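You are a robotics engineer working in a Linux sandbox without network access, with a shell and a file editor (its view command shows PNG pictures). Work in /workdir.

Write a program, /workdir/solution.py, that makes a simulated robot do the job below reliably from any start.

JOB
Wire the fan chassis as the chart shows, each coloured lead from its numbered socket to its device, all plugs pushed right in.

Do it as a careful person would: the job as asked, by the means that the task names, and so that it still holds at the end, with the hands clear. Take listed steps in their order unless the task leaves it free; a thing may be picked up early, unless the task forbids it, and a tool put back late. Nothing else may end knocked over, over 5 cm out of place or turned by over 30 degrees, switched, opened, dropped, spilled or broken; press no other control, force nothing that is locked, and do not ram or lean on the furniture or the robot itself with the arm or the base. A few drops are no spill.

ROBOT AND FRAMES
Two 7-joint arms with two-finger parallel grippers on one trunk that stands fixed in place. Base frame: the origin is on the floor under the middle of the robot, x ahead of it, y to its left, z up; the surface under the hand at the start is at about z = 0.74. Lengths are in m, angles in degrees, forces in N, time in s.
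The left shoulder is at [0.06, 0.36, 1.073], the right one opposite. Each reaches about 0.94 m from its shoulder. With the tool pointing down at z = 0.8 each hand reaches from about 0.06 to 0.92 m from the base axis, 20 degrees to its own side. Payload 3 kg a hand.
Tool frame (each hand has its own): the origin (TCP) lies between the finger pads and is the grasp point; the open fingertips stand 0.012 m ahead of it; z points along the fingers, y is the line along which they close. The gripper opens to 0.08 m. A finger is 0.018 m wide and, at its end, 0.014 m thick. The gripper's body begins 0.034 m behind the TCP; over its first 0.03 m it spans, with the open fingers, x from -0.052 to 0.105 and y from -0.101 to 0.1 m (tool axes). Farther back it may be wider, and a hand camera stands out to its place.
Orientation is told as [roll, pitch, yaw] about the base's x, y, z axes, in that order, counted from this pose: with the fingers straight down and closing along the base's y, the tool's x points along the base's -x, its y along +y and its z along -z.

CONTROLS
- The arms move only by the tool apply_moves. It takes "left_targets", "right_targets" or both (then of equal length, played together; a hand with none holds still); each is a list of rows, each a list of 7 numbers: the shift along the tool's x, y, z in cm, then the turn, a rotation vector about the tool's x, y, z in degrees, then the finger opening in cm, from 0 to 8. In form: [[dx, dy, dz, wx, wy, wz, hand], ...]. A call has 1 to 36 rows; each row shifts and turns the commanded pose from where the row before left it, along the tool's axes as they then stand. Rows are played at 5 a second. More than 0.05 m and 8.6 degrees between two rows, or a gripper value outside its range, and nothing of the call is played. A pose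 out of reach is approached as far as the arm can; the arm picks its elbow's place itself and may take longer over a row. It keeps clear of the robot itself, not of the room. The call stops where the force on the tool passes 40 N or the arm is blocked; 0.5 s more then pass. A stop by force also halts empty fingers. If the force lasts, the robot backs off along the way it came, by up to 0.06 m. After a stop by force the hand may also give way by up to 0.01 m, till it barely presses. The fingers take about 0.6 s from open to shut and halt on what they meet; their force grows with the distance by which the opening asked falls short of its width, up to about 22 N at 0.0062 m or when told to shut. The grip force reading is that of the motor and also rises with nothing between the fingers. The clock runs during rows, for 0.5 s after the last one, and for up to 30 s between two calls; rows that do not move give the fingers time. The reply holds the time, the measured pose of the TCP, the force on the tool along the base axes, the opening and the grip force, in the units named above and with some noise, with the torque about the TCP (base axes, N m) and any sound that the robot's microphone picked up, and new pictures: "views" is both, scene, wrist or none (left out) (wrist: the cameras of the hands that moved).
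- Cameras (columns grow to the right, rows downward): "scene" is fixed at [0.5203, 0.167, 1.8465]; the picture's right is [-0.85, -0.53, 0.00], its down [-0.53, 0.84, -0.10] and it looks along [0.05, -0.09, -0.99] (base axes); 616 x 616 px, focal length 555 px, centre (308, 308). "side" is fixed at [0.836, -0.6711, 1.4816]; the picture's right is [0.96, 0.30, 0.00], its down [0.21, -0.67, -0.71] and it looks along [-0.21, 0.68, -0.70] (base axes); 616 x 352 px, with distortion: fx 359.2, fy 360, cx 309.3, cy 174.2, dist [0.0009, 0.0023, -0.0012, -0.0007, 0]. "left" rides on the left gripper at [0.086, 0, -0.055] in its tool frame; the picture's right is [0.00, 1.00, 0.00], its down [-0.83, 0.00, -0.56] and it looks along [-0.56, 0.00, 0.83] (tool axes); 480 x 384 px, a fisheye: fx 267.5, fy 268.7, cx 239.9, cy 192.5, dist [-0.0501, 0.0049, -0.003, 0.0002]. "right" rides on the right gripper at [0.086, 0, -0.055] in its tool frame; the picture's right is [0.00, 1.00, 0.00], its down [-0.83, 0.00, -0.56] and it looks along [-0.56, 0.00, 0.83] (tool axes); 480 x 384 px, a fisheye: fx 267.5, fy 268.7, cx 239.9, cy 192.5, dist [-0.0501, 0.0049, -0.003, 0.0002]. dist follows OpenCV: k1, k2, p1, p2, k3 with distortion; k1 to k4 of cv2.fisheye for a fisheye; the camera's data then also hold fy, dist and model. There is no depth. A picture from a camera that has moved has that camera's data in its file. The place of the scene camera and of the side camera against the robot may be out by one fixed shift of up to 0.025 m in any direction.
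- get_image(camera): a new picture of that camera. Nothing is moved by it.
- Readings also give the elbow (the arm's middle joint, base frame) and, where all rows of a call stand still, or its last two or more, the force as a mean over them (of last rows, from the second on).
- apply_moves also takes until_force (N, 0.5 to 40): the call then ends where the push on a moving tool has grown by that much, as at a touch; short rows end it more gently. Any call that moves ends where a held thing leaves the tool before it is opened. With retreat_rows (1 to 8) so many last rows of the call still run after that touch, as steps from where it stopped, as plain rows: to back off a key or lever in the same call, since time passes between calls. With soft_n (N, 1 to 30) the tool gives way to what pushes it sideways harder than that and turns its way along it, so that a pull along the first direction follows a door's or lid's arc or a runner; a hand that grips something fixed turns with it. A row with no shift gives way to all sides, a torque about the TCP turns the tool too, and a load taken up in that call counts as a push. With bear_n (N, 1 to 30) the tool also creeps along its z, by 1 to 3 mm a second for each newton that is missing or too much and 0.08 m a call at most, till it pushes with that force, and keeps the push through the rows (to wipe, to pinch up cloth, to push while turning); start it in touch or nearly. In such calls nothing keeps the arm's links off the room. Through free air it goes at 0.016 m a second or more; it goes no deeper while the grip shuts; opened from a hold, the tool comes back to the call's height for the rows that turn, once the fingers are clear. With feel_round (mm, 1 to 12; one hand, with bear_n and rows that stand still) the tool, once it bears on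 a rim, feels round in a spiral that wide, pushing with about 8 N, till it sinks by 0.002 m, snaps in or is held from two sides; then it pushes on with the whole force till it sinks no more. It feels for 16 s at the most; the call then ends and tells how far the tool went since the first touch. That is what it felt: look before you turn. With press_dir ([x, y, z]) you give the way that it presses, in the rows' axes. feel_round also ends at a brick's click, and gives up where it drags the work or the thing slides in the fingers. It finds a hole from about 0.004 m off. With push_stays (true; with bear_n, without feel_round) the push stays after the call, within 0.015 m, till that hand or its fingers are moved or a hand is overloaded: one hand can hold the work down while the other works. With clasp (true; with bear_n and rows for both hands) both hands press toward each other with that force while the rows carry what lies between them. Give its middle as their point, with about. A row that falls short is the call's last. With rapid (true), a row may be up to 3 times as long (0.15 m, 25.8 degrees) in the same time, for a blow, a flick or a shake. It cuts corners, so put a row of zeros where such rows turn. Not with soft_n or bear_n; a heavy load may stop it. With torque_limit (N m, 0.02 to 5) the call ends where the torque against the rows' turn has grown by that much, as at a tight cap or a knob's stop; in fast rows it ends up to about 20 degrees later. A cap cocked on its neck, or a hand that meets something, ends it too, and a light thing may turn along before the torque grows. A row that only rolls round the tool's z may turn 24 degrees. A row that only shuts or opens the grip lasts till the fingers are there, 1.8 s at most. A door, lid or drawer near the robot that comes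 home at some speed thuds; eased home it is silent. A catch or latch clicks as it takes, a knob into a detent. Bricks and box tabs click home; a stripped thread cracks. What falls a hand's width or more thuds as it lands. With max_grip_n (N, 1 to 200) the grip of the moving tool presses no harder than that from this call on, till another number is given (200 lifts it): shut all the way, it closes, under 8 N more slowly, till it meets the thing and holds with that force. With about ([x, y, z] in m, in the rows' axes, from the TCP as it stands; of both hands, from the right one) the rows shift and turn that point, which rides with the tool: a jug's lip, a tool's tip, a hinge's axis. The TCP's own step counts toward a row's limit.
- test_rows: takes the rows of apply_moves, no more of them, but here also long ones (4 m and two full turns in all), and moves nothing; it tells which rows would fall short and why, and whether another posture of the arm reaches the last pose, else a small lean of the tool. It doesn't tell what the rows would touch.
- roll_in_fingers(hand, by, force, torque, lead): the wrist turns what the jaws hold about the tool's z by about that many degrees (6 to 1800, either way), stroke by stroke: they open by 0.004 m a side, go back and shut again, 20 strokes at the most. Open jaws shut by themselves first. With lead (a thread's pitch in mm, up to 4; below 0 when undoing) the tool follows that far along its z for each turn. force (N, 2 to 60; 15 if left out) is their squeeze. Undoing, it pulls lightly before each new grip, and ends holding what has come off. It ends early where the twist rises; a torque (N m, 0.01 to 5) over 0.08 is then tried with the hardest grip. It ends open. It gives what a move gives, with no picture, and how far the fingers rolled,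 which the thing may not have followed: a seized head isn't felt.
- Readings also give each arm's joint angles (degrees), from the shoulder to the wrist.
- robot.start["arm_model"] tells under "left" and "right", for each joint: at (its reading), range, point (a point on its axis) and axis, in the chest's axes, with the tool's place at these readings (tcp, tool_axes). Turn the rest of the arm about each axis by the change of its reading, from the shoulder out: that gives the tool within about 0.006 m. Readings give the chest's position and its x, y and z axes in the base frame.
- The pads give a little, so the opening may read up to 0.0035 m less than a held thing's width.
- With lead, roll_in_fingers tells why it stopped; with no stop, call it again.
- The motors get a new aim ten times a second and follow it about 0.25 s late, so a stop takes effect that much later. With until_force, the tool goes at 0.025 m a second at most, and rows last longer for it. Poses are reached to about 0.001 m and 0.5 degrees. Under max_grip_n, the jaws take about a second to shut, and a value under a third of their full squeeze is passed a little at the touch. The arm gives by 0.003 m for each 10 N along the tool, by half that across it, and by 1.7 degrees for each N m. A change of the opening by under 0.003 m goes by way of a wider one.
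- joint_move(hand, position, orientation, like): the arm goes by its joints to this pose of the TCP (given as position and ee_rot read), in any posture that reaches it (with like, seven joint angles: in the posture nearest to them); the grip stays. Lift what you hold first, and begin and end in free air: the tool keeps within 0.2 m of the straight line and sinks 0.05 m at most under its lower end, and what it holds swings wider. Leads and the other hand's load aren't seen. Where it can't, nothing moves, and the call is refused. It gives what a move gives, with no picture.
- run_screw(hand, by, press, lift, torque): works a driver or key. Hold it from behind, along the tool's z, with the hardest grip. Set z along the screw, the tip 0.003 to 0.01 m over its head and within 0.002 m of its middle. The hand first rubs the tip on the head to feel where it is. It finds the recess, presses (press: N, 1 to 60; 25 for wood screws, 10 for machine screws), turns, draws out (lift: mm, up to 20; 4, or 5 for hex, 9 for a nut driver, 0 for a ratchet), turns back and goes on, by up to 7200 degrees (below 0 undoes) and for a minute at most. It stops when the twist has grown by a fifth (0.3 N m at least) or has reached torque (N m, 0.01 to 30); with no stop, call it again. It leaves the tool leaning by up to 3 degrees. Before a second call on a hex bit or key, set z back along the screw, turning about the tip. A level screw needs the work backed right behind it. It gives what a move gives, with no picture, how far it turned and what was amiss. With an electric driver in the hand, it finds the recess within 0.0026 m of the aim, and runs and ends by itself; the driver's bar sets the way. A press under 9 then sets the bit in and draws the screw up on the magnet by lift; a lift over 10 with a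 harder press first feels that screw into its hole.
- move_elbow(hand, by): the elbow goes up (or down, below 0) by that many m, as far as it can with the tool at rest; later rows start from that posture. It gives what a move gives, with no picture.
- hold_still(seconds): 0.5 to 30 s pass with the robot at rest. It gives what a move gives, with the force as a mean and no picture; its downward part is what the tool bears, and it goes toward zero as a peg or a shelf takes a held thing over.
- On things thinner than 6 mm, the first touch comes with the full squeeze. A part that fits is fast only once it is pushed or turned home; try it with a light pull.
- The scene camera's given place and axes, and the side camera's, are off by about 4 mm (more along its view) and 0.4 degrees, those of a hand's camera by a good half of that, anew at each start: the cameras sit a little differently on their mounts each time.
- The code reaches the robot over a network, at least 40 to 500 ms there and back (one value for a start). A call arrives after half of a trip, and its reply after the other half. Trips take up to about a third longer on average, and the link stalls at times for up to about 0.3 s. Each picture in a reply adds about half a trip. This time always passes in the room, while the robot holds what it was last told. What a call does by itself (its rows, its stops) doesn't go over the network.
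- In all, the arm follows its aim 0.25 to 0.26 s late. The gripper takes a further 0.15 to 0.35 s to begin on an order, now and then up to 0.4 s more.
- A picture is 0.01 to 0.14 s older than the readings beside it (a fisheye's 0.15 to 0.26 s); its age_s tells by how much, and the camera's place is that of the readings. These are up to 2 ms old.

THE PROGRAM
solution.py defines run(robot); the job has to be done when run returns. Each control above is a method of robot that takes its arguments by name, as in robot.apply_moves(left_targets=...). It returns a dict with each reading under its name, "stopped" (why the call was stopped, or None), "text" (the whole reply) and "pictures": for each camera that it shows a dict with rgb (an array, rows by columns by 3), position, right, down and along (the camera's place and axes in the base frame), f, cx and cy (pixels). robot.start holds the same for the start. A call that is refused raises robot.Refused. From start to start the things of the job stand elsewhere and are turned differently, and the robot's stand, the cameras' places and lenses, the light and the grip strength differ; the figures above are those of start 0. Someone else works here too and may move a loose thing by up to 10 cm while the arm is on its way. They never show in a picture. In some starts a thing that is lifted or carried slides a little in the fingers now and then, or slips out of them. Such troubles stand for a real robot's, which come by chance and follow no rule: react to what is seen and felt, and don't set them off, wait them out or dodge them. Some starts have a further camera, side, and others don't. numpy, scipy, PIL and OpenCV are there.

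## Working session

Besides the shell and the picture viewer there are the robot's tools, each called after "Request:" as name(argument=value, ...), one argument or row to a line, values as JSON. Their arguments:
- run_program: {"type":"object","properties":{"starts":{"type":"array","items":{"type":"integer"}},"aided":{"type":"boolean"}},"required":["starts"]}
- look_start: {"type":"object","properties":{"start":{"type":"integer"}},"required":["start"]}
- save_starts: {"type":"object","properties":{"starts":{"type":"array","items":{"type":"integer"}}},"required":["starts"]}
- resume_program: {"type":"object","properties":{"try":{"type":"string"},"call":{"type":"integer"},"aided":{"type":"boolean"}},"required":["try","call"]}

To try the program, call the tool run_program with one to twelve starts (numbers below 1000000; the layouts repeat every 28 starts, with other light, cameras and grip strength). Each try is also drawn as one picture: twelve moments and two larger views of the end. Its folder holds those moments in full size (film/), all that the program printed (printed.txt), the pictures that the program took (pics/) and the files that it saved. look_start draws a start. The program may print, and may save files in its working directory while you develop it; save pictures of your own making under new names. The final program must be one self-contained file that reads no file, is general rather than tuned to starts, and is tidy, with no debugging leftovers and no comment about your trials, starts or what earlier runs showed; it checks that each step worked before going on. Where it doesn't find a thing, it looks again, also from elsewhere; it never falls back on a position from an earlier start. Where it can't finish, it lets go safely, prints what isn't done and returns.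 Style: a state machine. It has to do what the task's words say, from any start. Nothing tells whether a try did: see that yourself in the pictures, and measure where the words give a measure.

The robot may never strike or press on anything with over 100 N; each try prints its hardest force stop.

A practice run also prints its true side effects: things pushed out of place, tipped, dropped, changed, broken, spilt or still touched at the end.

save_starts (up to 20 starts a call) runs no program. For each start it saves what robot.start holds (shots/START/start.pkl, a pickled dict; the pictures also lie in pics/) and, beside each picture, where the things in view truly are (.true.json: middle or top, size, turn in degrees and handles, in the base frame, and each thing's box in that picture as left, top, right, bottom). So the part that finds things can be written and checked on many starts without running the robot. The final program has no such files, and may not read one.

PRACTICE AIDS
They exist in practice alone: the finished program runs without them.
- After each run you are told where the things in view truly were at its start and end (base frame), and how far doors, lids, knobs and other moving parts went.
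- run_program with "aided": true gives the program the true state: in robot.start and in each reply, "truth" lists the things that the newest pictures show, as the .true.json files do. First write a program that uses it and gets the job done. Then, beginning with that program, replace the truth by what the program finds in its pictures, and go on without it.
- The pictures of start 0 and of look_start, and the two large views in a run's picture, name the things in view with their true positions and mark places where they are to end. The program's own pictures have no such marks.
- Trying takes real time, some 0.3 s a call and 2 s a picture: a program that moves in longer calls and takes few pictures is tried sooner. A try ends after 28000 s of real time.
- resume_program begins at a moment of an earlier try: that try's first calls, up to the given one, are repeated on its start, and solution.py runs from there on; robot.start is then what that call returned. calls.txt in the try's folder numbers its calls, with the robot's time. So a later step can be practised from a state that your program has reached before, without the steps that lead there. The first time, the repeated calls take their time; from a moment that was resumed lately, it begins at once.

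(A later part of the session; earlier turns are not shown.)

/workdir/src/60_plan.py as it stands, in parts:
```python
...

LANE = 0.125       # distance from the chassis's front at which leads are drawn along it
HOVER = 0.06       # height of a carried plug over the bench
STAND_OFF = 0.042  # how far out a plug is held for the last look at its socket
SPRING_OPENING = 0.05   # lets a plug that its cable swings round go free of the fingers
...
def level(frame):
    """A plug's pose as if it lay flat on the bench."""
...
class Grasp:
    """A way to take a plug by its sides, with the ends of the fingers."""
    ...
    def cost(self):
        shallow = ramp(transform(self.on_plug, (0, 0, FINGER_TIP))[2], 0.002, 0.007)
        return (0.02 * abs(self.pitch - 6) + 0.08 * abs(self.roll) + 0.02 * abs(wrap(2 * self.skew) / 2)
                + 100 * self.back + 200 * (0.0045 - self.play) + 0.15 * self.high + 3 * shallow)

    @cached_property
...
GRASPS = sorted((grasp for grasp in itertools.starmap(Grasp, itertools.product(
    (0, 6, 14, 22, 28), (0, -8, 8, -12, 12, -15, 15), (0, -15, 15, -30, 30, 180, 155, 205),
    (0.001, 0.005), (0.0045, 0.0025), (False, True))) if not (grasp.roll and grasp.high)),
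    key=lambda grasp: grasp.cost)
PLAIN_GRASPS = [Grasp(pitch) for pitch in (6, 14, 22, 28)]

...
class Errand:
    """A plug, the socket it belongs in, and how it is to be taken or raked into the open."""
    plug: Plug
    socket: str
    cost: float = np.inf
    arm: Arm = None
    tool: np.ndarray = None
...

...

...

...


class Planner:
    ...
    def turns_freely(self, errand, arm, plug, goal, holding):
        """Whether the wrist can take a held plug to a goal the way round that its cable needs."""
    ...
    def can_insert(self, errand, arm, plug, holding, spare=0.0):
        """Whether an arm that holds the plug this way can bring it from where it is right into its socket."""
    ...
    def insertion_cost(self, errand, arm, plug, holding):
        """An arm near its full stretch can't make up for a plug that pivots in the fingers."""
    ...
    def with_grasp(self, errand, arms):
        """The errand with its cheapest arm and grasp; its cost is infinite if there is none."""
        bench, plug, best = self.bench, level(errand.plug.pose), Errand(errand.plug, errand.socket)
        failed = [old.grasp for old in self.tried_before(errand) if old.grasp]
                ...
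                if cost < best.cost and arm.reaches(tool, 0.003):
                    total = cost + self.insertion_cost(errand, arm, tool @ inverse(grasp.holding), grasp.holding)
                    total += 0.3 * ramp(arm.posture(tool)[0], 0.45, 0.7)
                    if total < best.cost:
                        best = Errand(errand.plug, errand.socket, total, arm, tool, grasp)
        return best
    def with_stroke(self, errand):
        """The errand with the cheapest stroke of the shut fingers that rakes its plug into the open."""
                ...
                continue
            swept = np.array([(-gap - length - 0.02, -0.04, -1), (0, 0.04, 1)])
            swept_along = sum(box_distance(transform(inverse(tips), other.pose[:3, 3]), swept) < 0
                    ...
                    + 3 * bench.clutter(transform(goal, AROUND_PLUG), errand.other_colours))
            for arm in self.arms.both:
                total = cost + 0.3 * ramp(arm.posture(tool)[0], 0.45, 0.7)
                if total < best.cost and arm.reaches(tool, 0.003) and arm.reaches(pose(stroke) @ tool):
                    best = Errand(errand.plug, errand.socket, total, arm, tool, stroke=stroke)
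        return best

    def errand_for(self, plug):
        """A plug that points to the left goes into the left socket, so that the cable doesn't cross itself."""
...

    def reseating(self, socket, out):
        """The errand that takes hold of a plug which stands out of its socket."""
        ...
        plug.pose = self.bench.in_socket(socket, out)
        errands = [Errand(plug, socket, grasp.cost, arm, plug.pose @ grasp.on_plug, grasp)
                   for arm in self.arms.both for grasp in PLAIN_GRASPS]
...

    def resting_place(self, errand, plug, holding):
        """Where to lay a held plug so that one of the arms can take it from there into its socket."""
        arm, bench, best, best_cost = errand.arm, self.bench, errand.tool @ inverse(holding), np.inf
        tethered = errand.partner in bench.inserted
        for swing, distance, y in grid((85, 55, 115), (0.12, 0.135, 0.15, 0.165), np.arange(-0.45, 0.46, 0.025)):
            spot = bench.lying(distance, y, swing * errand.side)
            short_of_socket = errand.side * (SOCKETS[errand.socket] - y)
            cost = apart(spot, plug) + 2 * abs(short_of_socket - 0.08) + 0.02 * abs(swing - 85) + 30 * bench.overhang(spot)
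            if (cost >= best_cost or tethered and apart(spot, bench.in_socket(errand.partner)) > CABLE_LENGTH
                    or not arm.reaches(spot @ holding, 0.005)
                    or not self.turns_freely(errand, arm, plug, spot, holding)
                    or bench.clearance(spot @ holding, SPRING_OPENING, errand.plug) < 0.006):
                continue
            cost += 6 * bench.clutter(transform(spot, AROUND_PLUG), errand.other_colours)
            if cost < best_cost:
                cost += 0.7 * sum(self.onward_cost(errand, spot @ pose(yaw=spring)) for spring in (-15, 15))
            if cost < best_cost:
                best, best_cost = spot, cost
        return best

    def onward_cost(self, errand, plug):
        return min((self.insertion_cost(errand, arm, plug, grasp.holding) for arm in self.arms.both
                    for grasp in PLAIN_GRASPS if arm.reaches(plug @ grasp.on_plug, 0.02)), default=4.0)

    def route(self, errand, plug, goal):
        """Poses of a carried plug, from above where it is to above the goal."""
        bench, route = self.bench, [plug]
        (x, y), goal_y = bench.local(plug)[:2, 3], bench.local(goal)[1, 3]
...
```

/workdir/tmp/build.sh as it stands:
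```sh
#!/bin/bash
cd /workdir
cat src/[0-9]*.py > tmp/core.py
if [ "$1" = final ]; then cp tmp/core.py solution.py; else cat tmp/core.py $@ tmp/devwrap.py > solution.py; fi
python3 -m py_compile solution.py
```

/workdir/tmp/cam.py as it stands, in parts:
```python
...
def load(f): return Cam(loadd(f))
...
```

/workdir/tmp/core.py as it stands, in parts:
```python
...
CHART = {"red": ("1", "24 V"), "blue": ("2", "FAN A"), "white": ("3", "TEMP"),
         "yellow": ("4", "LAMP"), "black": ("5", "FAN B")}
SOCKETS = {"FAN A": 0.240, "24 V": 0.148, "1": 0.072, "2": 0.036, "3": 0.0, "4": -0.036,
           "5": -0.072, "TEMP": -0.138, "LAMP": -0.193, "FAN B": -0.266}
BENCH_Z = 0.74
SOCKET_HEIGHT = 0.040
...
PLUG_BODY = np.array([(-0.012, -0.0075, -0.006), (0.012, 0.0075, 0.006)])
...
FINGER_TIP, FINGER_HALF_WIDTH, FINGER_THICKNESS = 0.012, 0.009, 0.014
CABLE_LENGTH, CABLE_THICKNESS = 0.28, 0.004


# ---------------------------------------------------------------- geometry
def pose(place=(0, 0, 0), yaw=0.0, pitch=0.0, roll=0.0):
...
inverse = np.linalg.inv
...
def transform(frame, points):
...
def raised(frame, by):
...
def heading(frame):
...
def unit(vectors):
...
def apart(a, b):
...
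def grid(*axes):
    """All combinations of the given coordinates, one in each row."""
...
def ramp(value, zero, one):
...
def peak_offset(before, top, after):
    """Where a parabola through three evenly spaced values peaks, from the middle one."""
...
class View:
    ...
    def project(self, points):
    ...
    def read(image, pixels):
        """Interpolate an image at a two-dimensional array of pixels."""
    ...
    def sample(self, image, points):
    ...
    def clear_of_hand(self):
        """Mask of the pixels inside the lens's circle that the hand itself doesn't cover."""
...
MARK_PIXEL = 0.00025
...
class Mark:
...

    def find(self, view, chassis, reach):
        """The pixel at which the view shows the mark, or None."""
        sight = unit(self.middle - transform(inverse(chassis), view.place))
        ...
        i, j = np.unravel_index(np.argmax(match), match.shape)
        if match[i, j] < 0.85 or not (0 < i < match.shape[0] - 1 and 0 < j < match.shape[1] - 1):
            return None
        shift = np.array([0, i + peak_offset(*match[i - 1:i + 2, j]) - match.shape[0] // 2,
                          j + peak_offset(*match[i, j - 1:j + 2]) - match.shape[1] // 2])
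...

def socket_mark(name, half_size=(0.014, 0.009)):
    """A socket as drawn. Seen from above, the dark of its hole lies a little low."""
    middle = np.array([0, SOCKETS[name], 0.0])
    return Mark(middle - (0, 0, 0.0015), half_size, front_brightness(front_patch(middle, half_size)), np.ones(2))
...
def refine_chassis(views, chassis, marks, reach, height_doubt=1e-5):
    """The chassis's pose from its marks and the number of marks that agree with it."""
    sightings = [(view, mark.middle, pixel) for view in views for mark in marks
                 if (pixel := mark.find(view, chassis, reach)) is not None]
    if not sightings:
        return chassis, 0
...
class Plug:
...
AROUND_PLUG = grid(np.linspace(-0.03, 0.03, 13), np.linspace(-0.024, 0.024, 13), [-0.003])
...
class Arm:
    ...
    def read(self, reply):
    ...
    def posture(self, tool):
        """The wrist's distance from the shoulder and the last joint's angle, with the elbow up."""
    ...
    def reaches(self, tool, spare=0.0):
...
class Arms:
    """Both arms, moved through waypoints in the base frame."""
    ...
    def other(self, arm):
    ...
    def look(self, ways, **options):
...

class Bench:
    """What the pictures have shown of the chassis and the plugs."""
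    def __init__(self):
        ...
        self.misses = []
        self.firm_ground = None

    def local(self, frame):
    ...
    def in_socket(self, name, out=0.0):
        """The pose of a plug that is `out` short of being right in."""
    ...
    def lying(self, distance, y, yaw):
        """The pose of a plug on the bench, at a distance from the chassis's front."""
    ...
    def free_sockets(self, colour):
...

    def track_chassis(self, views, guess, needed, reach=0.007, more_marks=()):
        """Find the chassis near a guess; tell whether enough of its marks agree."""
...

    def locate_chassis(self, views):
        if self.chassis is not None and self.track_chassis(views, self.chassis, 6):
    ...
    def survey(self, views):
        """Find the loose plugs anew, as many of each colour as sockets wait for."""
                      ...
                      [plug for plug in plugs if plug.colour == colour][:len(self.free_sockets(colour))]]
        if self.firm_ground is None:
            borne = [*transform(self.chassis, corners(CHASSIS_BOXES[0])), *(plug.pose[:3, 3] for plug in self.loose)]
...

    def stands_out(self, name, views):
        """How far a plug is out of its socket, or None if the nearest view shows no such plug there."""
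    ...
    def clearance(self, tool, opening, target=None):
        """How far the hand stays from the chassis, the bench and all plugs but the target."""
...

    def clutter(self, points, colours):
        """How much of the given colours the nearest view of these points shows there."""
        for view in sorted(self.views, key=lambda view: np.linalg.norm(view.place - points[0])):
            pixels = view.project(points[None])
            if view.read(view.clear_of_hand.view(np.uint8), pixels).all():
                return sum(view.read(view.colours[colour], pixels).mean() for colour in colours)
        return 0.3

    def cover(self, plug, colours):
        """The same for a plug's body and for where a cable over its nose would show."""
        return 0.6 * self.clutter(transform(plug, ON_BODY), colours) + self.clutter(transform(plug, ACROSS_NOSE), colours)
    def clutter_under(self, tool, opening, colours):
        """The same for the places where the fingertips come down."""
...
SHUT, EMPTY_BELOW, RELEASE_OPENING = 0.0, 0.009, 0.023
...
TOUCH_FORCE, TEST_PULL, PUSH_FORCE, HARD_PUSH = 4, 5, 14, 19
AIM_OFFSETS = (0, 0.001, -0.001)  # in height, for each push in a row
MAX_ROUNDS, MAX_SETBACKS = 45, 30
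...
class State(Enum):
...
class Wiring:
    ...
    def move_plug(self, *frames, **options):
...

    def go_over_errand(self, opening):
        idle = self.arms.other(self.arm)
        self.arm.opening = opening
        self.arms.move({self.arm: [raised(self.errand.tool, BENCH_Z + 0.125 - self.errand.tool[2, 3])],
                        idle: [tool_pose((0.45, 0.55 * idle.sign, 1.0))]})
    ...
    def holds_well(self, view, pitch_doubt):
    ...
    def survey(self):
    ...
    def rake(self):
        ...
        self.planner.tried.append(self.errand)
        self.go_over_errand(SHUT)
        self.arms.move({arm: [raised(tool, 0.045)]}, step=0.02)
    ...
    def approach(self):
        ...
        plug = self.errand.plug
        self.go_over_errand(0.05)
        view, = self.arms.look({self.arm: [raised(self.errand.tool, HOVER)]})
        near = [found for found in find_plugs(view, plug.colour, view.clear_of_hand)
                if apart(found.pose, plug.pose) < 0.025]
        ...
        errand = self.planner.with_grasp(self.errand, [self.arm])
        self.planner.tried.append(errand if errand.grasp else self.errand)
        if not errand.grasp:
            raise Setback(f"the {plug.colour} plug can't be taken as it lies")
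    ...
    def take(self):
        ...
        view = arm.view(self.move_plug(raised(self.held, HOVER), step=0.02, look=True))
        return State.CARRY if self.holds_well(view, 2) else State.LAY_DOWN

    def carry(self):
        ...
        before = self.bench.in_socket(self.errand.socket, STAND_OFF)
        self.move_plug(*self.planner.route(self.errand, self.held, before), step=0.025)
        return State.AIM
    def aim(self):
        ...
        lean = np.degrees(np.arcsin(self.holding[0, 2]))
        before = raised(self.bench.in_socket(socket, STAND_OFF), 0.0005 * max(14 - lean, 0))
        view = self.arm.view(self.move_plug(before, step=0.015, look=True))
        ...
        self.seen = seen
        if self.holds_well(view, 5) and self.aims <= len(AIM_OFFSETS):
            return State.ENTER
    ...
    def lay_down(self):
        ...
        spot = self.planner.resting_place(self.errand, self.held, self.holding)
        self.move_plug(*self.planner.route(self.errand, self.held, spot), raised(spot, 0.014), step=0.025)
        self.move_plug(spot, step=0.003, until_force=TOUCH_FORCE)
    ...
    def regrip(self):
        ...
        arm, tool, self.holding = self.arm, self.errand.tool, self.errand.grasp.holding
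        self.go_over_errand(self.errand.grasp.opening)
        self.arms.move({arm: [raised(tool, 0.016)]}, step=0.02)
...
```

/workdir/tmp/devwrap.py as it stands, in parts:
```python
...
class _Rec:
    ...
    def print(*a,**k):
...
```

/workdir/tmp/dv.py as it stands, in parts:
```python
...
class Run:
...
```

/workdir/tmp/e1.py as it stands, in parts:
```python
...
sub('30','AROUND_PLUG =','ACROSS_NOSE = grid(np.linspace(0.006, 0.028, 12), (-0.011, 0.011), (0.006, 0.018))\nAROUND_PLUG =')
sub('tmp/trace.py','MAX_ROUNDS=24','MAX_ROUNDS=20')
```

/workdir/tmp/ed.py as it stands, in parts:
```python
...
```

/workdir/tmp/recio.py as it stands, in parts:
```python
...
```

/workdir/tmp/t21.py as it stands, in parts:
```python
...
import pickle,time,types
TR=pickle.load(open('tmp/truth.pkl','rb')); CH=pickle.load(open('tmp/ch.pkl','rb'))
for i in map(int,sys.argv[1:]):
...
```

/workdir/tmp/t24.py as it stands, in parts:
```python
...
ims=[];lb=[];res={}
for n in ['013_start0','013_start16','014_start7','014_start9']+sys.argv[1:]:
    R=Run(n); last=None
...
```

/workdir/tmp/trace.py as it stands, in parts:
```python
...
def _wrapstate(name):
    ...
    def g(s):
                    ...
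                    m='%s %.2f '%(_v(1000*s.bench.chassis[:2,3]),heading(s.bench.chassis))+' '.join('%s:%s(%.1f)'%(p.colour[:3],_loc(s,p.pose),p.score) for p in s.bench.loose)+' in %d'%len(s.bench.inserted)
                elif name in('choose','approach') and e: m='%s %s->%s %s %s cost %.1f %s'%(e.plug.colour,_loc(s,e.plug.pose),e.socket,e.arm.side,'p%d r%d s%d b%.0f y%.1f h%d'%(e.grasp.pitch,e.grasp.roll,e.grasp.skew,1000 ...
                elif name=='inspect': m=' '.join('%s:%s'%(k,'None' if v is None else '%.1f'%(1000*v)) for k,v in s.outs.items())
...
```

View /workdir/tmp/m.png

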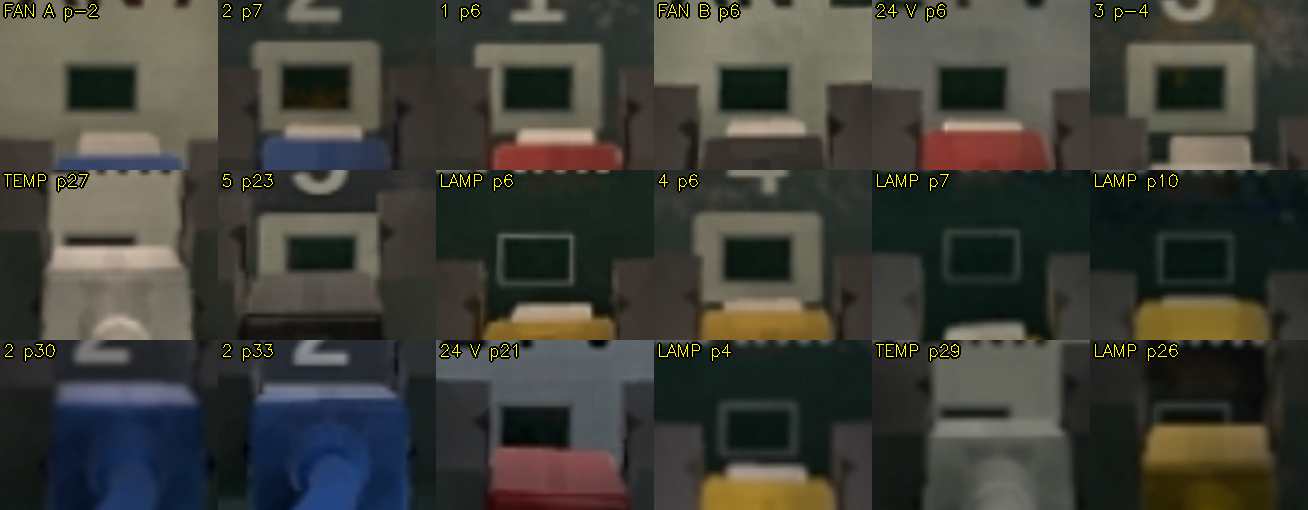

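```bash
cd /workdir && cat > tmp/t25.py <<'E'
from dv import *
import pickle
CH=pickle.load(open('tmp/ch.pkl','rb')); ims=[];lb=[]
def edge_scores(views,chassis):
    slants,distances=np.arange(-20,20.1,1.0),np.arange(0.15,0.40,0.002)
    P=grid(slants,distances,np.linspace(-0.45,0.45,45))
    points=np.column_stack([P[:,2]*np.tan(np.radians(P[:,0]))-P[:,1],P[:,2],np.full(len(P),-SOCKET_HEIGHT)]).reshape(-1,45,3)
    points=transform(chassis,points); steps=[]
    for view in views:
        seen=view.sample(np.dstack([np.log(cv2.GaussianBlur(view.rgb,(0,0),0.8)+8),view.clear_of_hand]).astype(np.float32),points).reshape(len(slants),len(distances),-1,4)
        step=np.linalg.norm(seen[:,2:,:,:3]-seen[:,:-2,:,:3],axis=-1); step[(seen[:,2:,:,3]<1)|(seen[:,:-2,:,3]<1)]=np.nan
        steps.append(step)
    steps=np.concatenate(steps,2); ok=np.isfinite(steps).sum(2)
    sc=(steps>0.06).sum(2)/np.maximum(ok,25)
    return slants,distances[1:-1],sc
for n in ['013_start0','013_start16','014_start7','014_start9']+list(range(28)):
    if isinstance(n,str):
        R=Run(n); vs=[R.view(1,s) for s in('left','right')]; C=R.L[1][2]['states'][0]['chassis']
    else:
        st=pickle.load(open(f'shots/{n}/start.pkl','rb')); vs=[Arm(s,st).view(st) for s in('left','right')]; C=CH[n]
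    S,D,sc=edge_scores(vs,C); i,j=np.unravel_index(sc.argmax(),sc.shape)
    print(n,'yaw %.0f slant %.0f d %.3f sc %.2f'%(heading(C),S[i],D[j],sc.max()),end=' | ')
    P=transform(C,grid(np.arange(0.05,-0.42,-0.004),np.arange(0.6,-0.6,-0.004),[-0.04]).reshape(118,-1,3))
    w=[v.sample(v.clear_of_hand.view(np.uint8),P)[...,None]/np.linalg.norm(P-v.place,axis=-1,keepdims=True)**6 for v in vs]
    im=(sum(a*v.sample(v.rgb,P) for a,v in zip(w,vs))/(sum(w)+1e-9))[...,::-1].astype(np.uint8).copy()
    for y in(-0.5,-0.25,0,0.25,0.5): cv2.circle(im,(int((0.6-y)/0.004),int((0.05-(y*np.tan(np.radians(S[i]))-D[j]))/0.004)),2,(0,0,255),-1)
    ims.append(im); lb.append(str(n)[-7:])
mont(ims,5,'tmp/m.png',1,lb)
E
python3 tmp/t25.py
```

```text
013_start0 yaw 10 slant 9 d 0.262 sc 1.00 | 013_start16 yaw 6 slant 6 d 0.234 sc 1.00 | 014_start7 yaw 7 slant 7 d 0.250 sc 1.00 | 014_start9 yaw -0 slant 0 d 0.308 sc 1.00 | 0 yaw 10 slant 9 d 0.260 sc 1.00 | 1 yaw 13 slant 12 d 0.268 sc 1.00 | 2 yaw -9 slant -9 d 0.282 sc 1.00 | 3 yaw -2 slant -2 d 0.274 sc 1.00 | 4 yaw 3 slant 2 d 0.240 sc 1.00 | 5 yaw -7 slant -7 d 0.250 sc 1.00 | 6 yaw 8 slant 7 d 0.276 sc 1.00 | 7 yaw 7 slant 7 d 0.248 sc 1.00 | 8 yaw 6 slant 6 d 0.240 sc 1.00 | 9 yaw -0 slant -1 d 0.314 sc 1.00 | 10 yaw -3 slant -3 d 0.252 sc 1.00 | 11 yaw 3 slant 3 d 0.270 sc 0.97 | 12 yaw 5 slant 5 d 0.284 sc 1.00 | 13 yaw -8 slant -8 d 0.252 sc 1.00 | 14 yaw -4 slant -4 d 0.248 sc 1.00 | 15 yaw -3 slant -3 d 0.284 sc 1.00 | 16 yaw 6 slant 6 d 0.234 sc 1.00 | 17 yaw 1 slant 1 d 0.234 sc 1.00 | 18 yaw -3 slant -3 d 0.290 sc 1.00 | 19 yaw 5 slant 5 d 0.240 sc 1.00 | 20 yaw 6 slant 6 d 0.284 sc 1.00 | 21 yaw 7 slant 7 d 0.284 sc 1.00 | 22 yaw -3 slant -3 d 0.220 sc 1.00 | 23 yaw -9 slant -9 d 0.280 sc 1.00 | 24 yaw 6 slant 5 d 0.272 sc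 1.00 | 25 yaw 1 slant 1 d 0.282 sc 1.00 | 26 yaw -7 slant -8 d 0.250 sc 1.00 | 27 yaw -6 slant -6 d 0.298 sc 0.99 | 
```

View /workdir/tmp/m.png

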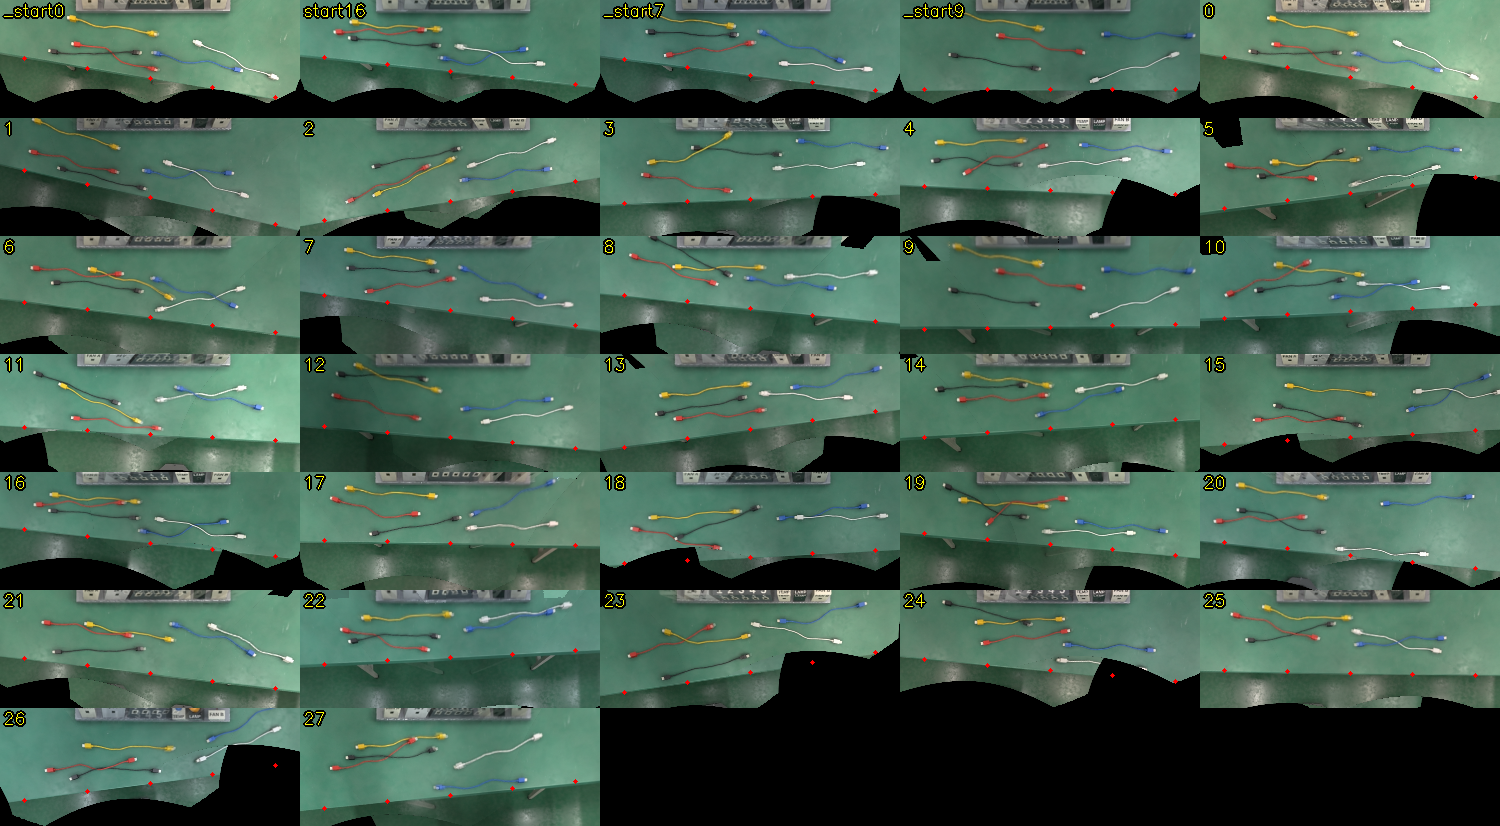

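```bash
cd /workdir && cat > tmp/e2.py <<'E'
from ed import *
# marks: return the shift in the plane
sub('20','''    def find(self, view, chassis, reach):
        """The pixel at which the view shows the mark, or None."""''','''    def find(self, view, chassis, reach, likeness=0.87):
        """How far from its place on the chassis's front the view shows the mark, or None."""''')
sub('20','match[i, j] < 0.85','match[i, j] < likeness')
between('20','        shift = np.array([0, i + peak','\n\ndef socket_mark','''        return MARK_PIXEL * np.array([0, i + peak_offset(*match[i - 1:i + 2, j]) - match.shape[0] // 2,
                                      j + peak_offset(*match[i, j - 1:j + 2]) - match.shape[1] // 2])
''')
between('20','    sightings = [(view, mark.middle, pixel)','    if not sightings','''    sightings = [(view, mark.middle, view.project(transform(chassis, mark.middle + shift)))
                 for view in views for mark in marks if (shift := mark.find(view, chassis, reach)) is not None]
''')
# bench
between('50','    def track_chassis','    def locate_chassis','''    def track_chassis(self, views, guess, needed, reach=0.007):
        """Find the chassis near a guess; tell whether enough of its marks agree."""
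        frame, count = refine_chassis(views, guess, self.sockets + self.labels, reach)
        if count >= needed:
            self.chassis = frame
        return count >= needed

''')
sub('50','        self.firm_ground = None\n','        self.edge = None\n')
between('50','        if self.firm_ground is None:','    def stands_out','''        self.edge = self.edge or find_bench_edge(views, self.chassis)

    def overhang(self, place):
        """How much nearer a place is to the bench's edge than a plug should lie."""
        return max(self.edge + 0.03 - place[0], 0)

    def in_loop(self, place, colour):
        """From 0 to 1, how much a place lies under the loop that a lead makes once it is plugged in."""
        x, y, _ = transform(inverse(self.chassis), place)
        ends = [SOCKETS[name] for name in CHART[colour]]
        half_span = np.ptp(ends) / 2
        depth = np.sqrt(2 * (CABLE_LENGTH / np.pi) ** 2 - half_span ** 2)
        return ramp(np.hypot((y - np.mean(ends)) / (half_span + 0.03), min(x + 0.032, 0) / (depth + 0.025)), 1.08, 0.9)

''')
sub('50','class Bench:','''def find_bench_edge(views, chassis):
    """The x of the bench's edge: the first line across that the pictures show in front of the chassis."""
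    xs, ys = chassis[0, 3] - np.arange(0.17, 0.40, 0.002), chassis[1, 3] + np.linspace(-0.4, 0.4, 41)
    points = grid(xs, ys, [BENCH_Z]).reshape(len(xs), len(ys), 3)
    steps = seen = 0
    for view in views:
        colours = np.log(view.sample(cv2.GaussianBlur(view.rgb, (0, 0), 0.8), points) + 8)
        clear = view.sample(view.clear_of_hand.view(np.uint8), points)
        clear = clear[4:] & clear[:-4]
        steps += (clear & (np.linalg.norm(colours[4:] - colours[:-4], axis=2) > 0.09)).sum(1)
        seen += clear.sum(1)
    return xs[2 + np.argmax(steps > 0.75 * np.maximum(seen, 20))]


class Bench:''')
between('50','    def clutter(self','    def cover','''    def clutter(self, points, colours):
        """How much of the given colours the nearest view shows at these points, or in a loop above them."""
        for view in sorted(self.views, key=lambda view: np.linalg.norm(view.place - points[0])):
            pixels = view.project(points + grid([0], [0], (0, 0.014, 0.026))[:, None])
            if view.read(view.clear_of_hand.view(np.uint8), pixels[:1]).all():
                return sum(view.read(view.colours[colour], pixels[:1] if self.free_sockets(colour) else pixels)
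                           .max(0).mean() for colour in colours)
        return 0.3

''')
sub('50','''    def track_chassis(self, views, guess, needed, reach=0.007):''','''    def begun(self, colour):
        return len(self.free_sockets(colour)) == 1

    def track_chassis(self, views, guess, needed, reach=0.007):''')
# planner
sub('60','LANE = 0.125       # distance from the chassis\'s front at which leads are drawn along it\n','LANES = (0.125, 0.15, 0.175, 0.2)   # distances from the chassis\'s front at which leads are drawn along it\n')
sub('60','0.02 * abs(self.pitch - 6)','max(0.03 * (self.pitch - 8), 0.05 * (8 - self.pitch))')
sub('60','(0, 6, 14, 22, 28)','(0, 8, 15, 22, 28)')
sub('60','(6, 14, 22, 28)','(8, 15, 22, 28)')
sub('60','''    socket: str
    cost''','''    socket: str
    out_of_the_way: bool = False   # the plug is only moved, to make room for another lead
    cost''')
import re
s=open('/workdir/src/60_plan.py').read()
s=s.replace('level(errand.plug.pose), Errand(errand.plug, errand.socket)','level(errand.plug.pose), replace(errand, cost=np.inf)')
s=s.replace('Errand(errand.plug, errand.socket, total, arm, tool, grasp)','replace(errand, cost=total, arm=arm, tool=tool, grasp=grasp)')
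s=s.replace('Errand(errand.plug, errand.socket, total, arm, tool, stroke=stroke)','replace(errand, cost=total, arm=arm, tool=tool, stroke=stroke)')
s=s.replace('Errand(plug, socket, grasp.cost,','Errand(plug, socket, False, grasp.cost,')
open('/workdir/src/60_plan.py','w').write(s)
sub('60','''                    total = cost + self.insertion_cost(errand, arm, tool @ inverse(grasp.holding), grasp.holding)
                    total += 0.3 * ramp(arm.posture(tool)[0], 0.45, 0.7)
''','''                    total = cost + 0.3 * ramp(arm.posture(tool)[0], 0.45, 0.7)
                    if not errand.out_of_the_way:
                        total += self.insertion_cost(errand, arm, tool @ inverse(grasp.holding), grasp.holding)
''')
sub('60','0.15 * self.high + 3 * shallow)','0.15 * self.high + 3 * shallow\n                + 0.5 * (self.skew > 90))')
between('60','            swept = np.array','            for arm in self.arms.both:\n                total = cost + 0.3','''            swept = transform(tips, grid(-gap - np.arange(0.012, length, 0.002), (-0.014, 0, 0.014), [-0.003]))
            cost = (3.5 + 15 * back + 0.01 * abs(skew) + sum(1 + 2 * (apart(old, tool) < 0.012) for old in failed)
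                    + 20 * abs(bench.local(goal)[0, 3] + 0.14) + 50 * bench.overhang(goal[:3, 3])
                    + 6 * bench.clutter_under(tool, 0, CHART) + 400 * length * bench.clutter(swept, errand.other_colours)
                    + 3 * bench.clutter(transform(goal, AROUND_PLUG), errand.other_colours))
''')
between('60','    def errand_for(self','    def reseating','''    def errands(self, plug):
        """What can be done with a plug, each with its drawbacks.

        A plug that points to the left goes into the left socket, so that the cable doesn't cross itself.
        Leads are best finished once begun, pulled rather than pushed, and never laid over loose plugs.
        """
        bench, pointing = self.bench, self.bench.local(plug.pose)[1, 0]
        errand = Errand(plug, max(bench.free_sockets(plug.colour), key=lambda name: SOCKETS[name] * pointing))
        in_the_way = {colour: sum(bench.in_loop(other.pose[:3, 3], colour) for other in bench.loose
                                  if other.colour != colour) for colour in CHART}
        doubt = 5 * ramp(plug.score, 1.4, 0.4)
        if bench.begun(plug.colour):
            yield doubt + 8 * in_the_way[plug.colour] - 4, errand
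        else:
            backward = errand.side * (bench.local(plug.pose)[1, 3] - SOCKETS[errand.socket])
            dragging, _ = self.route(errand, plug.pose, bench.in_socket(errand.socket, STAND_OFF))
            yield doubt + 8 * in_the_way[plug.colour] + 25 * max(backward - 0.05, 0) + dragging, errand
        waiting = [2 * in_the_way[colour] - 4 * bench.begun(colour) for colour in errand.other_colours
                   if bench.free_sockets(colour) and bench.in_loop(plug.pose[:3, 3], colour) > 0.2]
        if waiting:
            yield doubt + 2 + min(waiting), replace(errand, out_of_the_way=True)

    def next_errand(self):
        best, best_cost = None, np.inf
        for drawbacks, errand in sorted((option for plug in self.bench.loose for option in self.errands(plug)),
                                        key=lambda option: option[0]):
            if drawbacks < best_cost:
                errand = min(self.with_grasp(errand, self.arms.both), self.with_stroke(errand), key=lambda e: e.cost)
                if drawbacks + errand.cost < best_cost:
                    best, best_cost = errand, drawbacks + errand.cost
        return best

''')
between('60','    def resting_place','    def onward_cost','''    def resting_place(self, errand, plug, holding):
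        """Where to lay a held plug: out of other leads' way, and so that it can be taken into its socket."""
        arm, bench, best, best_cost = errand.arm, self.bench, errand.tool @ inverse(holding), np.inf
        other_end, tethered = self.other_end(errand), bench.begun(errand.plug.colour)
        for swing, distance, y in grid((85, 55, 115), np.arange(0.12, 0.25, 0.02), np.arange(-0.5, 0.51, 0.025)):
            spot = bench.lying(distance, y, swing * errand.side)
            place = spot[:3, 3]
            cost = 3 * apart(spot, plug) + 60 * bench.overhang(place)
            cost += 4 * sum(bench.in_loop(place, colour) for colour in errand.other_colours)
            if other_end is not None:
                span, outward = np.linalg.norm(place - other_end), unit(place - other_end)
                cost += 10 * max(0.25 - span, 0) + (0.02 * abs(swing - 85) if tethered else 3 - 3 * outward @ spot[:3, 0])
                if span > LEAD_SPAN - 0.025 * tethered:
                    cost += np.inf if tethered else sum(bench.in_loop(place - LEAD_SPAN * outward, colour)
                                                        for colour in errand.other_colours if errand.out_of_the_way)
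            if (cost >= best_cost or not arm.reaches(spot @ holding, 0.005)
                    or not self.turns_freely(errand, arm, plug, spot, holding)
                    or bench.clearance(spot @ holding, SPRING_OPENING, errand.plug) < 0.006):
                continue
            cost += 10 * bench.clutter(transform(spot, AROUND_PLUG), errand.other_colours)
            if cost < best_cost and not errand.out_of_the_way:
                cost += 0.7 * sum(self.onward_cost(errand, spot @ pose(yaw=spring)) for spring in (-15, 15))
            if cost < best_cost:
                best, best_cost = spot, cost
        return best

''')
s=open('/workdir/src/60_plan.py').read()
s=s[:s.index('    def route(self')]+'''    def other_end(self, errand):
        """Where the other plug of the errand's lead is, if that is known."""
        return next((plug.pose[:3, 3] for plug in (*self.bench.inserted.values(), *self.bench.loose)
                     if plug.colour == errand.plug.colour and plug is not errand.plug), None)

    def dragging_cost(self, errand, route):
        """What the lead's loose end would be dragged through on a route, and where it would be left."""
        bench, trail = self.bench, [self.other_end(errand)]
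        if trail[0] is None:
            return 0.0
        for start, end in zip(route, route[1:]):
            for place in np.linspace(level(start)[:3, 3], level(end)[:3, 3], 2 + int(apart(start, end) / 0.004)):
                if np.linalg.norm(place - trail[-1]) > LEAD_SPAN + 0.002:
                    trail.append(place + LEAD_SPAN * unit(trail[-1] - place))
        loose = [colour for colour in errand.other_colours if bench.free_sockets(colour)]
        crossed = sum(len(part) * bench.clutter(part, loose) for part in np.array_split(trail, 1 + len(trail) // 10))
        return (min(0.1 * crossed, 2) + 60 * max(bench.overhang(frame[:3, 3]) for frame in route[1:])
                + 3 * sum(bench.in_loop(trail[-1], colour) for colour in CHART if not bench.free_sockets(colour)))

    def route(self, errand, plug, goal):
        """The cost and the poses of the best way for a carried plug, from above where it is to above the goal."""
        bench, side, swing = self.bench, errand.side, self.swing(errand, plug)
        (x, y), (goal_x, goal_y) = bench.local(plug)[:2, 3], bench.local(goal)[:2, 3]
        start, lanes = [plug] + [bench.lying(0.09, y, swing)] * int(-x < 0.06), [[]]
        if bench.begun(errand.plug.colour):
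            if abs(swing) > 165:
                lanes = [[bench.lying(0.2, SOCKETS[errand.partner] + 0.12 * side, 125 * side)]]
        elif side * (goal_y - y) > 0.09 and -goal_x < 0.1:
            lanes = [[bench.lying(lane, y + 0.08 * side, 90 * side)] * int(side * (goal_y - y) > 0.18)
                     + [bench.lying(lane, goal_y - 0.5 * (0.245 - lane) * side, 80 * side)] for lane in LANES]
        routes = [[raised(frame, BENCH_Z + PLUG_BODY[1, 2] + HOVER - frame[2, 3]) for frame in (*start, *lane, goal)]
                  for lane in lanes]
        return min(((self.dragging_cost(errand, route) + 0.05 * index, route) for index, route in enumerate(routes)
                    if index == 0 or errand.arm is None or all(errand.arm.reaches(frame @ errand.grasp.holding)
                                                               for frame in route[1:-1])),
                   key=lambda option: option[0])


'''
open('/workdir/src/60_plan.py','w').write(s)
sub('00','CABLE_LENGTH, CABLE_THICKNESS = 0.28, 0.004\n','CABLE_LENGTH, CABLE_THICKNESS = 0.28, 0.004\nLEAD_SPAN = 0.305   # from plug to plug of a lead that is being dragged\n')
sub('70','self.move_plug(*self.planner.route(self.errand, self.held, before), step=0.025)','_, route = self.planner.route(self.errand, self.held, before)\n        self.move_plug(*route, step=0.025)')
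sub('70','self.move_plug(*self.planner.route(self.errand, self.held, spot), raised(spot, 0.014), step=0.025)','_, route = self.planner.route(self.errand, self.held, spot)\n        self.move_plug(*route, raised(spot, 0.014), step=0.025)')
sub('70','''        self.planner.tried.append(errand if errand.grasp else self.errand)
        if not errand.grasp:''','''        self.planner.tried.append(errand)
        if errand.cost == np.inf:''')
sub('70','return State.CARRY if self.holds_well(view, 2) else State.LAY_DOWN','return State.CARRY if self.holds_well(view, 2) and not self.errand.out_of_the_way else State.LAY_DOWN')
between('70','        before = raised(self.bench.in_socket(socket, STAND_OFF), 0.0005','        if self.holds_well(view, 5)','''        before = raised(self.bench.in_socket(socket, STAND_OFF), 0.0007 * (11 - lean))
        view = self.arm.view(self.move_plug(before, step=0.015, look=True))
        shift = socket_mark(socket, (0.0072, 0.0052)).find(view, self.bench.chassis, 0.005, likeness=0.7)
        self.seen = shift is not None
        if shift is not None:
            self.bench.chassis = self.bench.chassis @ pose((0, shift[1], 0))
''')
sub('70','AIM_OFFSETS = (0, 0.001, -0.001) ','AIM_OFFSETS = (0, 0.0015, -0.0015) ')
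sub('70','''        view, = self.arms.look({self.arm: [raised(self.errand.tool, HOVER)]})
''','''        upright = raised(level(plug.pose) @ Grasp(0, 0, self.errand.grasp.skew).on_plug @ pose((-0.015, 0, 0)), HOVER)
        lookout = upright if self.arm.reaches(upright) else raised(self.errand.tool, HOVER)
        self.go_over(lookout, 0.06)
        view, = self.arms.look({self.arm: [lookout]})
''')
sub('70','        self.go_over_errand(0.05)\n','')
sub('70','self.go_over_errand(SHUT)','self.go_over(tool, SHUT)')
sub('70','self.go_over_errand(self.errand.grasp.opening)','self.go_over(tool, self.errand.grasp.opening)')
sub('70','def go_over_errand(self, opening):','def go_over(self, tool, opening):')
sub('70','[raised(self.errand.tool, BENCH_Z + 0.125 - self.errand.tool[2, 3])]','[raised(tool, BENCH_Z + 0.125 - tool[2, 3])]')
sub('tmp/trace.py',"e.socket,e.arm.side,'p%d","'PARK' if e.out_of_the_way else e.socket,e.arm.side,'p%d")
E
python3 tmp/e2.py && tmp/build.sh tmp/trace.py && cat > tmp/t21.py <<'E'
from dv import *
import pickle,time,types
TR=pickle.load(open('tmp/truth.pkl','rb'))
for i in map(int,sys.argv[1:]):
    st=pickle.load(open(f'shots/{i}/start.pkl','rb'))
    arms=Arms(types.SimpleNamespace(start=st)); b=Bench(); vs=[a.view(st) for a in arms.both]; b.locate_chassis(vs); b.survey(vs)
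    b.loose=[Plug(t['name'].split()[0],pose(t['centre'],t['yaw']+90),2) for t in TR[i] if t['name'].endswith('plug')]
    P=Planner(b,arms); s='%d edge %.2f: '%(i,b.chassis[0,3]-b.edge); t=time.time()
    def clutter(points,colours):
        tot=0
        for c in colours:
            E=[p.pose[:2,3] for p in b.loose if p.colour==c]
            if len(E)==2:
                u=np.clip((points[:,:2]-E[0])@(E[1]-E[0])/((E[1]-E[0])**2).sum(),0,1); tot+=np.mean(np.linalg.norm(points[:,:2]-E[0]-u[:,None]*(E[1]-E[0]),axis=1)<0.003)
        return tot
    b.clutter=clutter
    loc=lambda f:'%.0f,%.0f'%(-100*b.local(f)[0,3],100*b.local(f)[1,3])
    for r in range(22):
        if not b.loose: break
        e=P.next_errand()
        if e is None: s+='STUCK'; break
        c='k' if e.plug.colour=='black' else e.plug.colour[0]
        def drag(route):
            for o in b.loose:
                if o.colour==e.plug.colour and o is not e.plug:
                    for a,z in zip(route,route[1:]):
                        for q in np.linspace(level(a)[:3,3],level(z)[:3,3],30):
                            d=o.pose[:3,3]-q
                            if np.linalg.norm(d)>0.305: o.pose=pose(q+0.305*unit(d),np.degrees(np.arctan2(d[1],d[0])))
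        if not e.grasp: s+=f'{c}RAKE '; e.plug.pose=pose(e.stroke*0.9)@e.plug.pose; continue
        held=e.tool@inverse(e.grasp.holding)
        if not e.out_of_the_way and P.can_insert(e,e.arm,held,e.grasp.holding):
            drag(P.route(e,held,b.in_socket(e.socket,STAND_OFF))[1]); b.loose.remove(e.plug); b.inserted[e.socket]=Plug(e.plug.colour,b.in_socket(e.socket),1)
            k=sum(b.in_loop(o.pose[:3,3],e.plug.colour) for o in b.loose if o.colour!=e.plug.colour)
            s+=c+('(%.1f)'%e.cost if e.cost>2 else '')+('!%.1f'%k if k>0.1 and not b.free_sockets(e.plug.colour) else '')+' '
        else:
            sp=P.resting_place(e,held,e.grasp.holding); drag(P.route(e,held,sp)[1]); s+=f"{c}{'PARK' if e.out_of_the_way else 'LAY'}({loc(e.plug.pose)}>{loc(sp)}) "; e.plug.pose=level(sp)
    print(s,'%.0fs'%(time.time()-t),flush=True)
E
(python3 tmp/t21.py $(seq 0 2 27) > tmp/a.txt 2>&1 &  python3 tmp/t21.py $(seq 1 2 27) > tmp/b.txt 2>&1; wait); sort -n tmp/a.txt tmp/b.txt
```

```text
0 edge 0.25: b b r r wPARK(12,-19>14,-22) k k yPARK(9,-1>12,3) w w y y  3s
1 edge 0.26: w w k k yRAKE b b!0.1 yPARK(14,14>18,8) r r y y  6s
2 edge 0.28: r r(2.9) b b k k(3.3) yPARK(12,-0>12,3) w w y y  2s
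3 edge 0.27: kPARK(9,-10>18,-5) w w yPARK(2,9>18,8) r r kPARK(8,20>12,23) b(3.1) b k k y y  6s
4 edge 0.24: bPARK(6,-14>16,-17) k k(4.0) w rPARK(6,3>12,3) w(4.8) y(3.1) y r r bLAY(16,-17>12,18) b b  7s
5 edge 0.24: r r!0.3 kPARK(9,4>16,5) b b k k y y w w  2s
6 edge 0.18: r r k k bPARK(13,-2>12,3) w w yPARK(9,23>12,23) b b y y  5s
7 edge 0.24: bPARK(8,-5>18,-5) k k rPARK(12,0>14,0) w wRAKE w y(3.1) y r r b b  6s
8 edge 0.24: wPARK(11,-15>18,-15) y y(3.6) bPARK(12,0>14,0) w w k(3.7) k r r b b  5s
9 edge 0.31: w(2.3) w rPARK(16,-12>18,-7) yLAY(7,5>20,0) y y r r b b kLAY(22,6>18,-12) k k  8s
10 edge 0.25: r b bRAKE b rRAKE r k(2.1) k yPARK(10,-3>14,0) w w y y(2.1)  9s
11 edge 0.27: b b(2.8) w w k k r r y y  2s
12 edge 0.28: w wRAKE w!0.1 y(3.3) y kLAY(5,11>14,3) r r k k b b  6s
13 edge 0.24: r r yPARK(7,2>18,3) w w bPARK(8,-18>14,-22) k k y y bLAY(14,-22>16,-15) b b  6s
14 edge 0.24: wPARK(9,-12>18,-12) yLAY(8,1>18,-22) y y w w bPARK(9,-27>12,-27) k kRAKE k r r b b  6s
15 edge 0.28: y y w wRAKE w k k r r bLAY(17,-24>12,3) b b  9s
16 edge 0.23: w w(3.7) k k y yRAKE y r r b b  2s
17 edge 0.23: bPARK(12,-9>20,-5) k k y(2.7) y r r wRAKE w w b b  5s
18 edge 0.29: bPARK(13,-13>16,-15) kPARK(9,-2>14,0) y y r r w k k wRAKE w b(2.2) b  6s
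19 edge 0.24: kPARK(13,11>18,8) r r w w!0.2 k kRAKE k bPARK(15,-12>16,-15) b b!0.3 y y  7s
20 edge 0.28: bPARK(8,-14>16,-15) w w k k y(3.2) y r r bLAY(16,-15>12,18) b b  8s
21 edge 0.28: r(3.2) r yPARK(9,25>12,23) b b(2.6) y y w w k k  2s
22 edge 0.22: kPARK(13,6>14,5) r r bPARK(11,-8>18,-7) yPARK(5,1>14,0) b b w(2.3) w(2.4) k(3.7) k(3.1) y y  5s
23 edge 0.28: r r b b k k w w y y  2s
24 edge 0.27: rPARK(11,-6>14,0) y yRAKE y bPARK(17,-7>18,-10) w w kRAKE b b!0.2 kRAKE kRAKE kLAY(12,14>18,-7) k k r r  13s
25 edge 0.28: k k r r wPARK(12,-3>12,0) yPARK(6,1>12,3) w w b b y yLAY(12,3>22,-17) y  7s
26 edge 0.25: r r y y w w bPARK(7,-24>12,-27) k k bLAY(12,-27>12,3) b b  6s
27 edge 0.29: w w k k y y r r b b  2s
```

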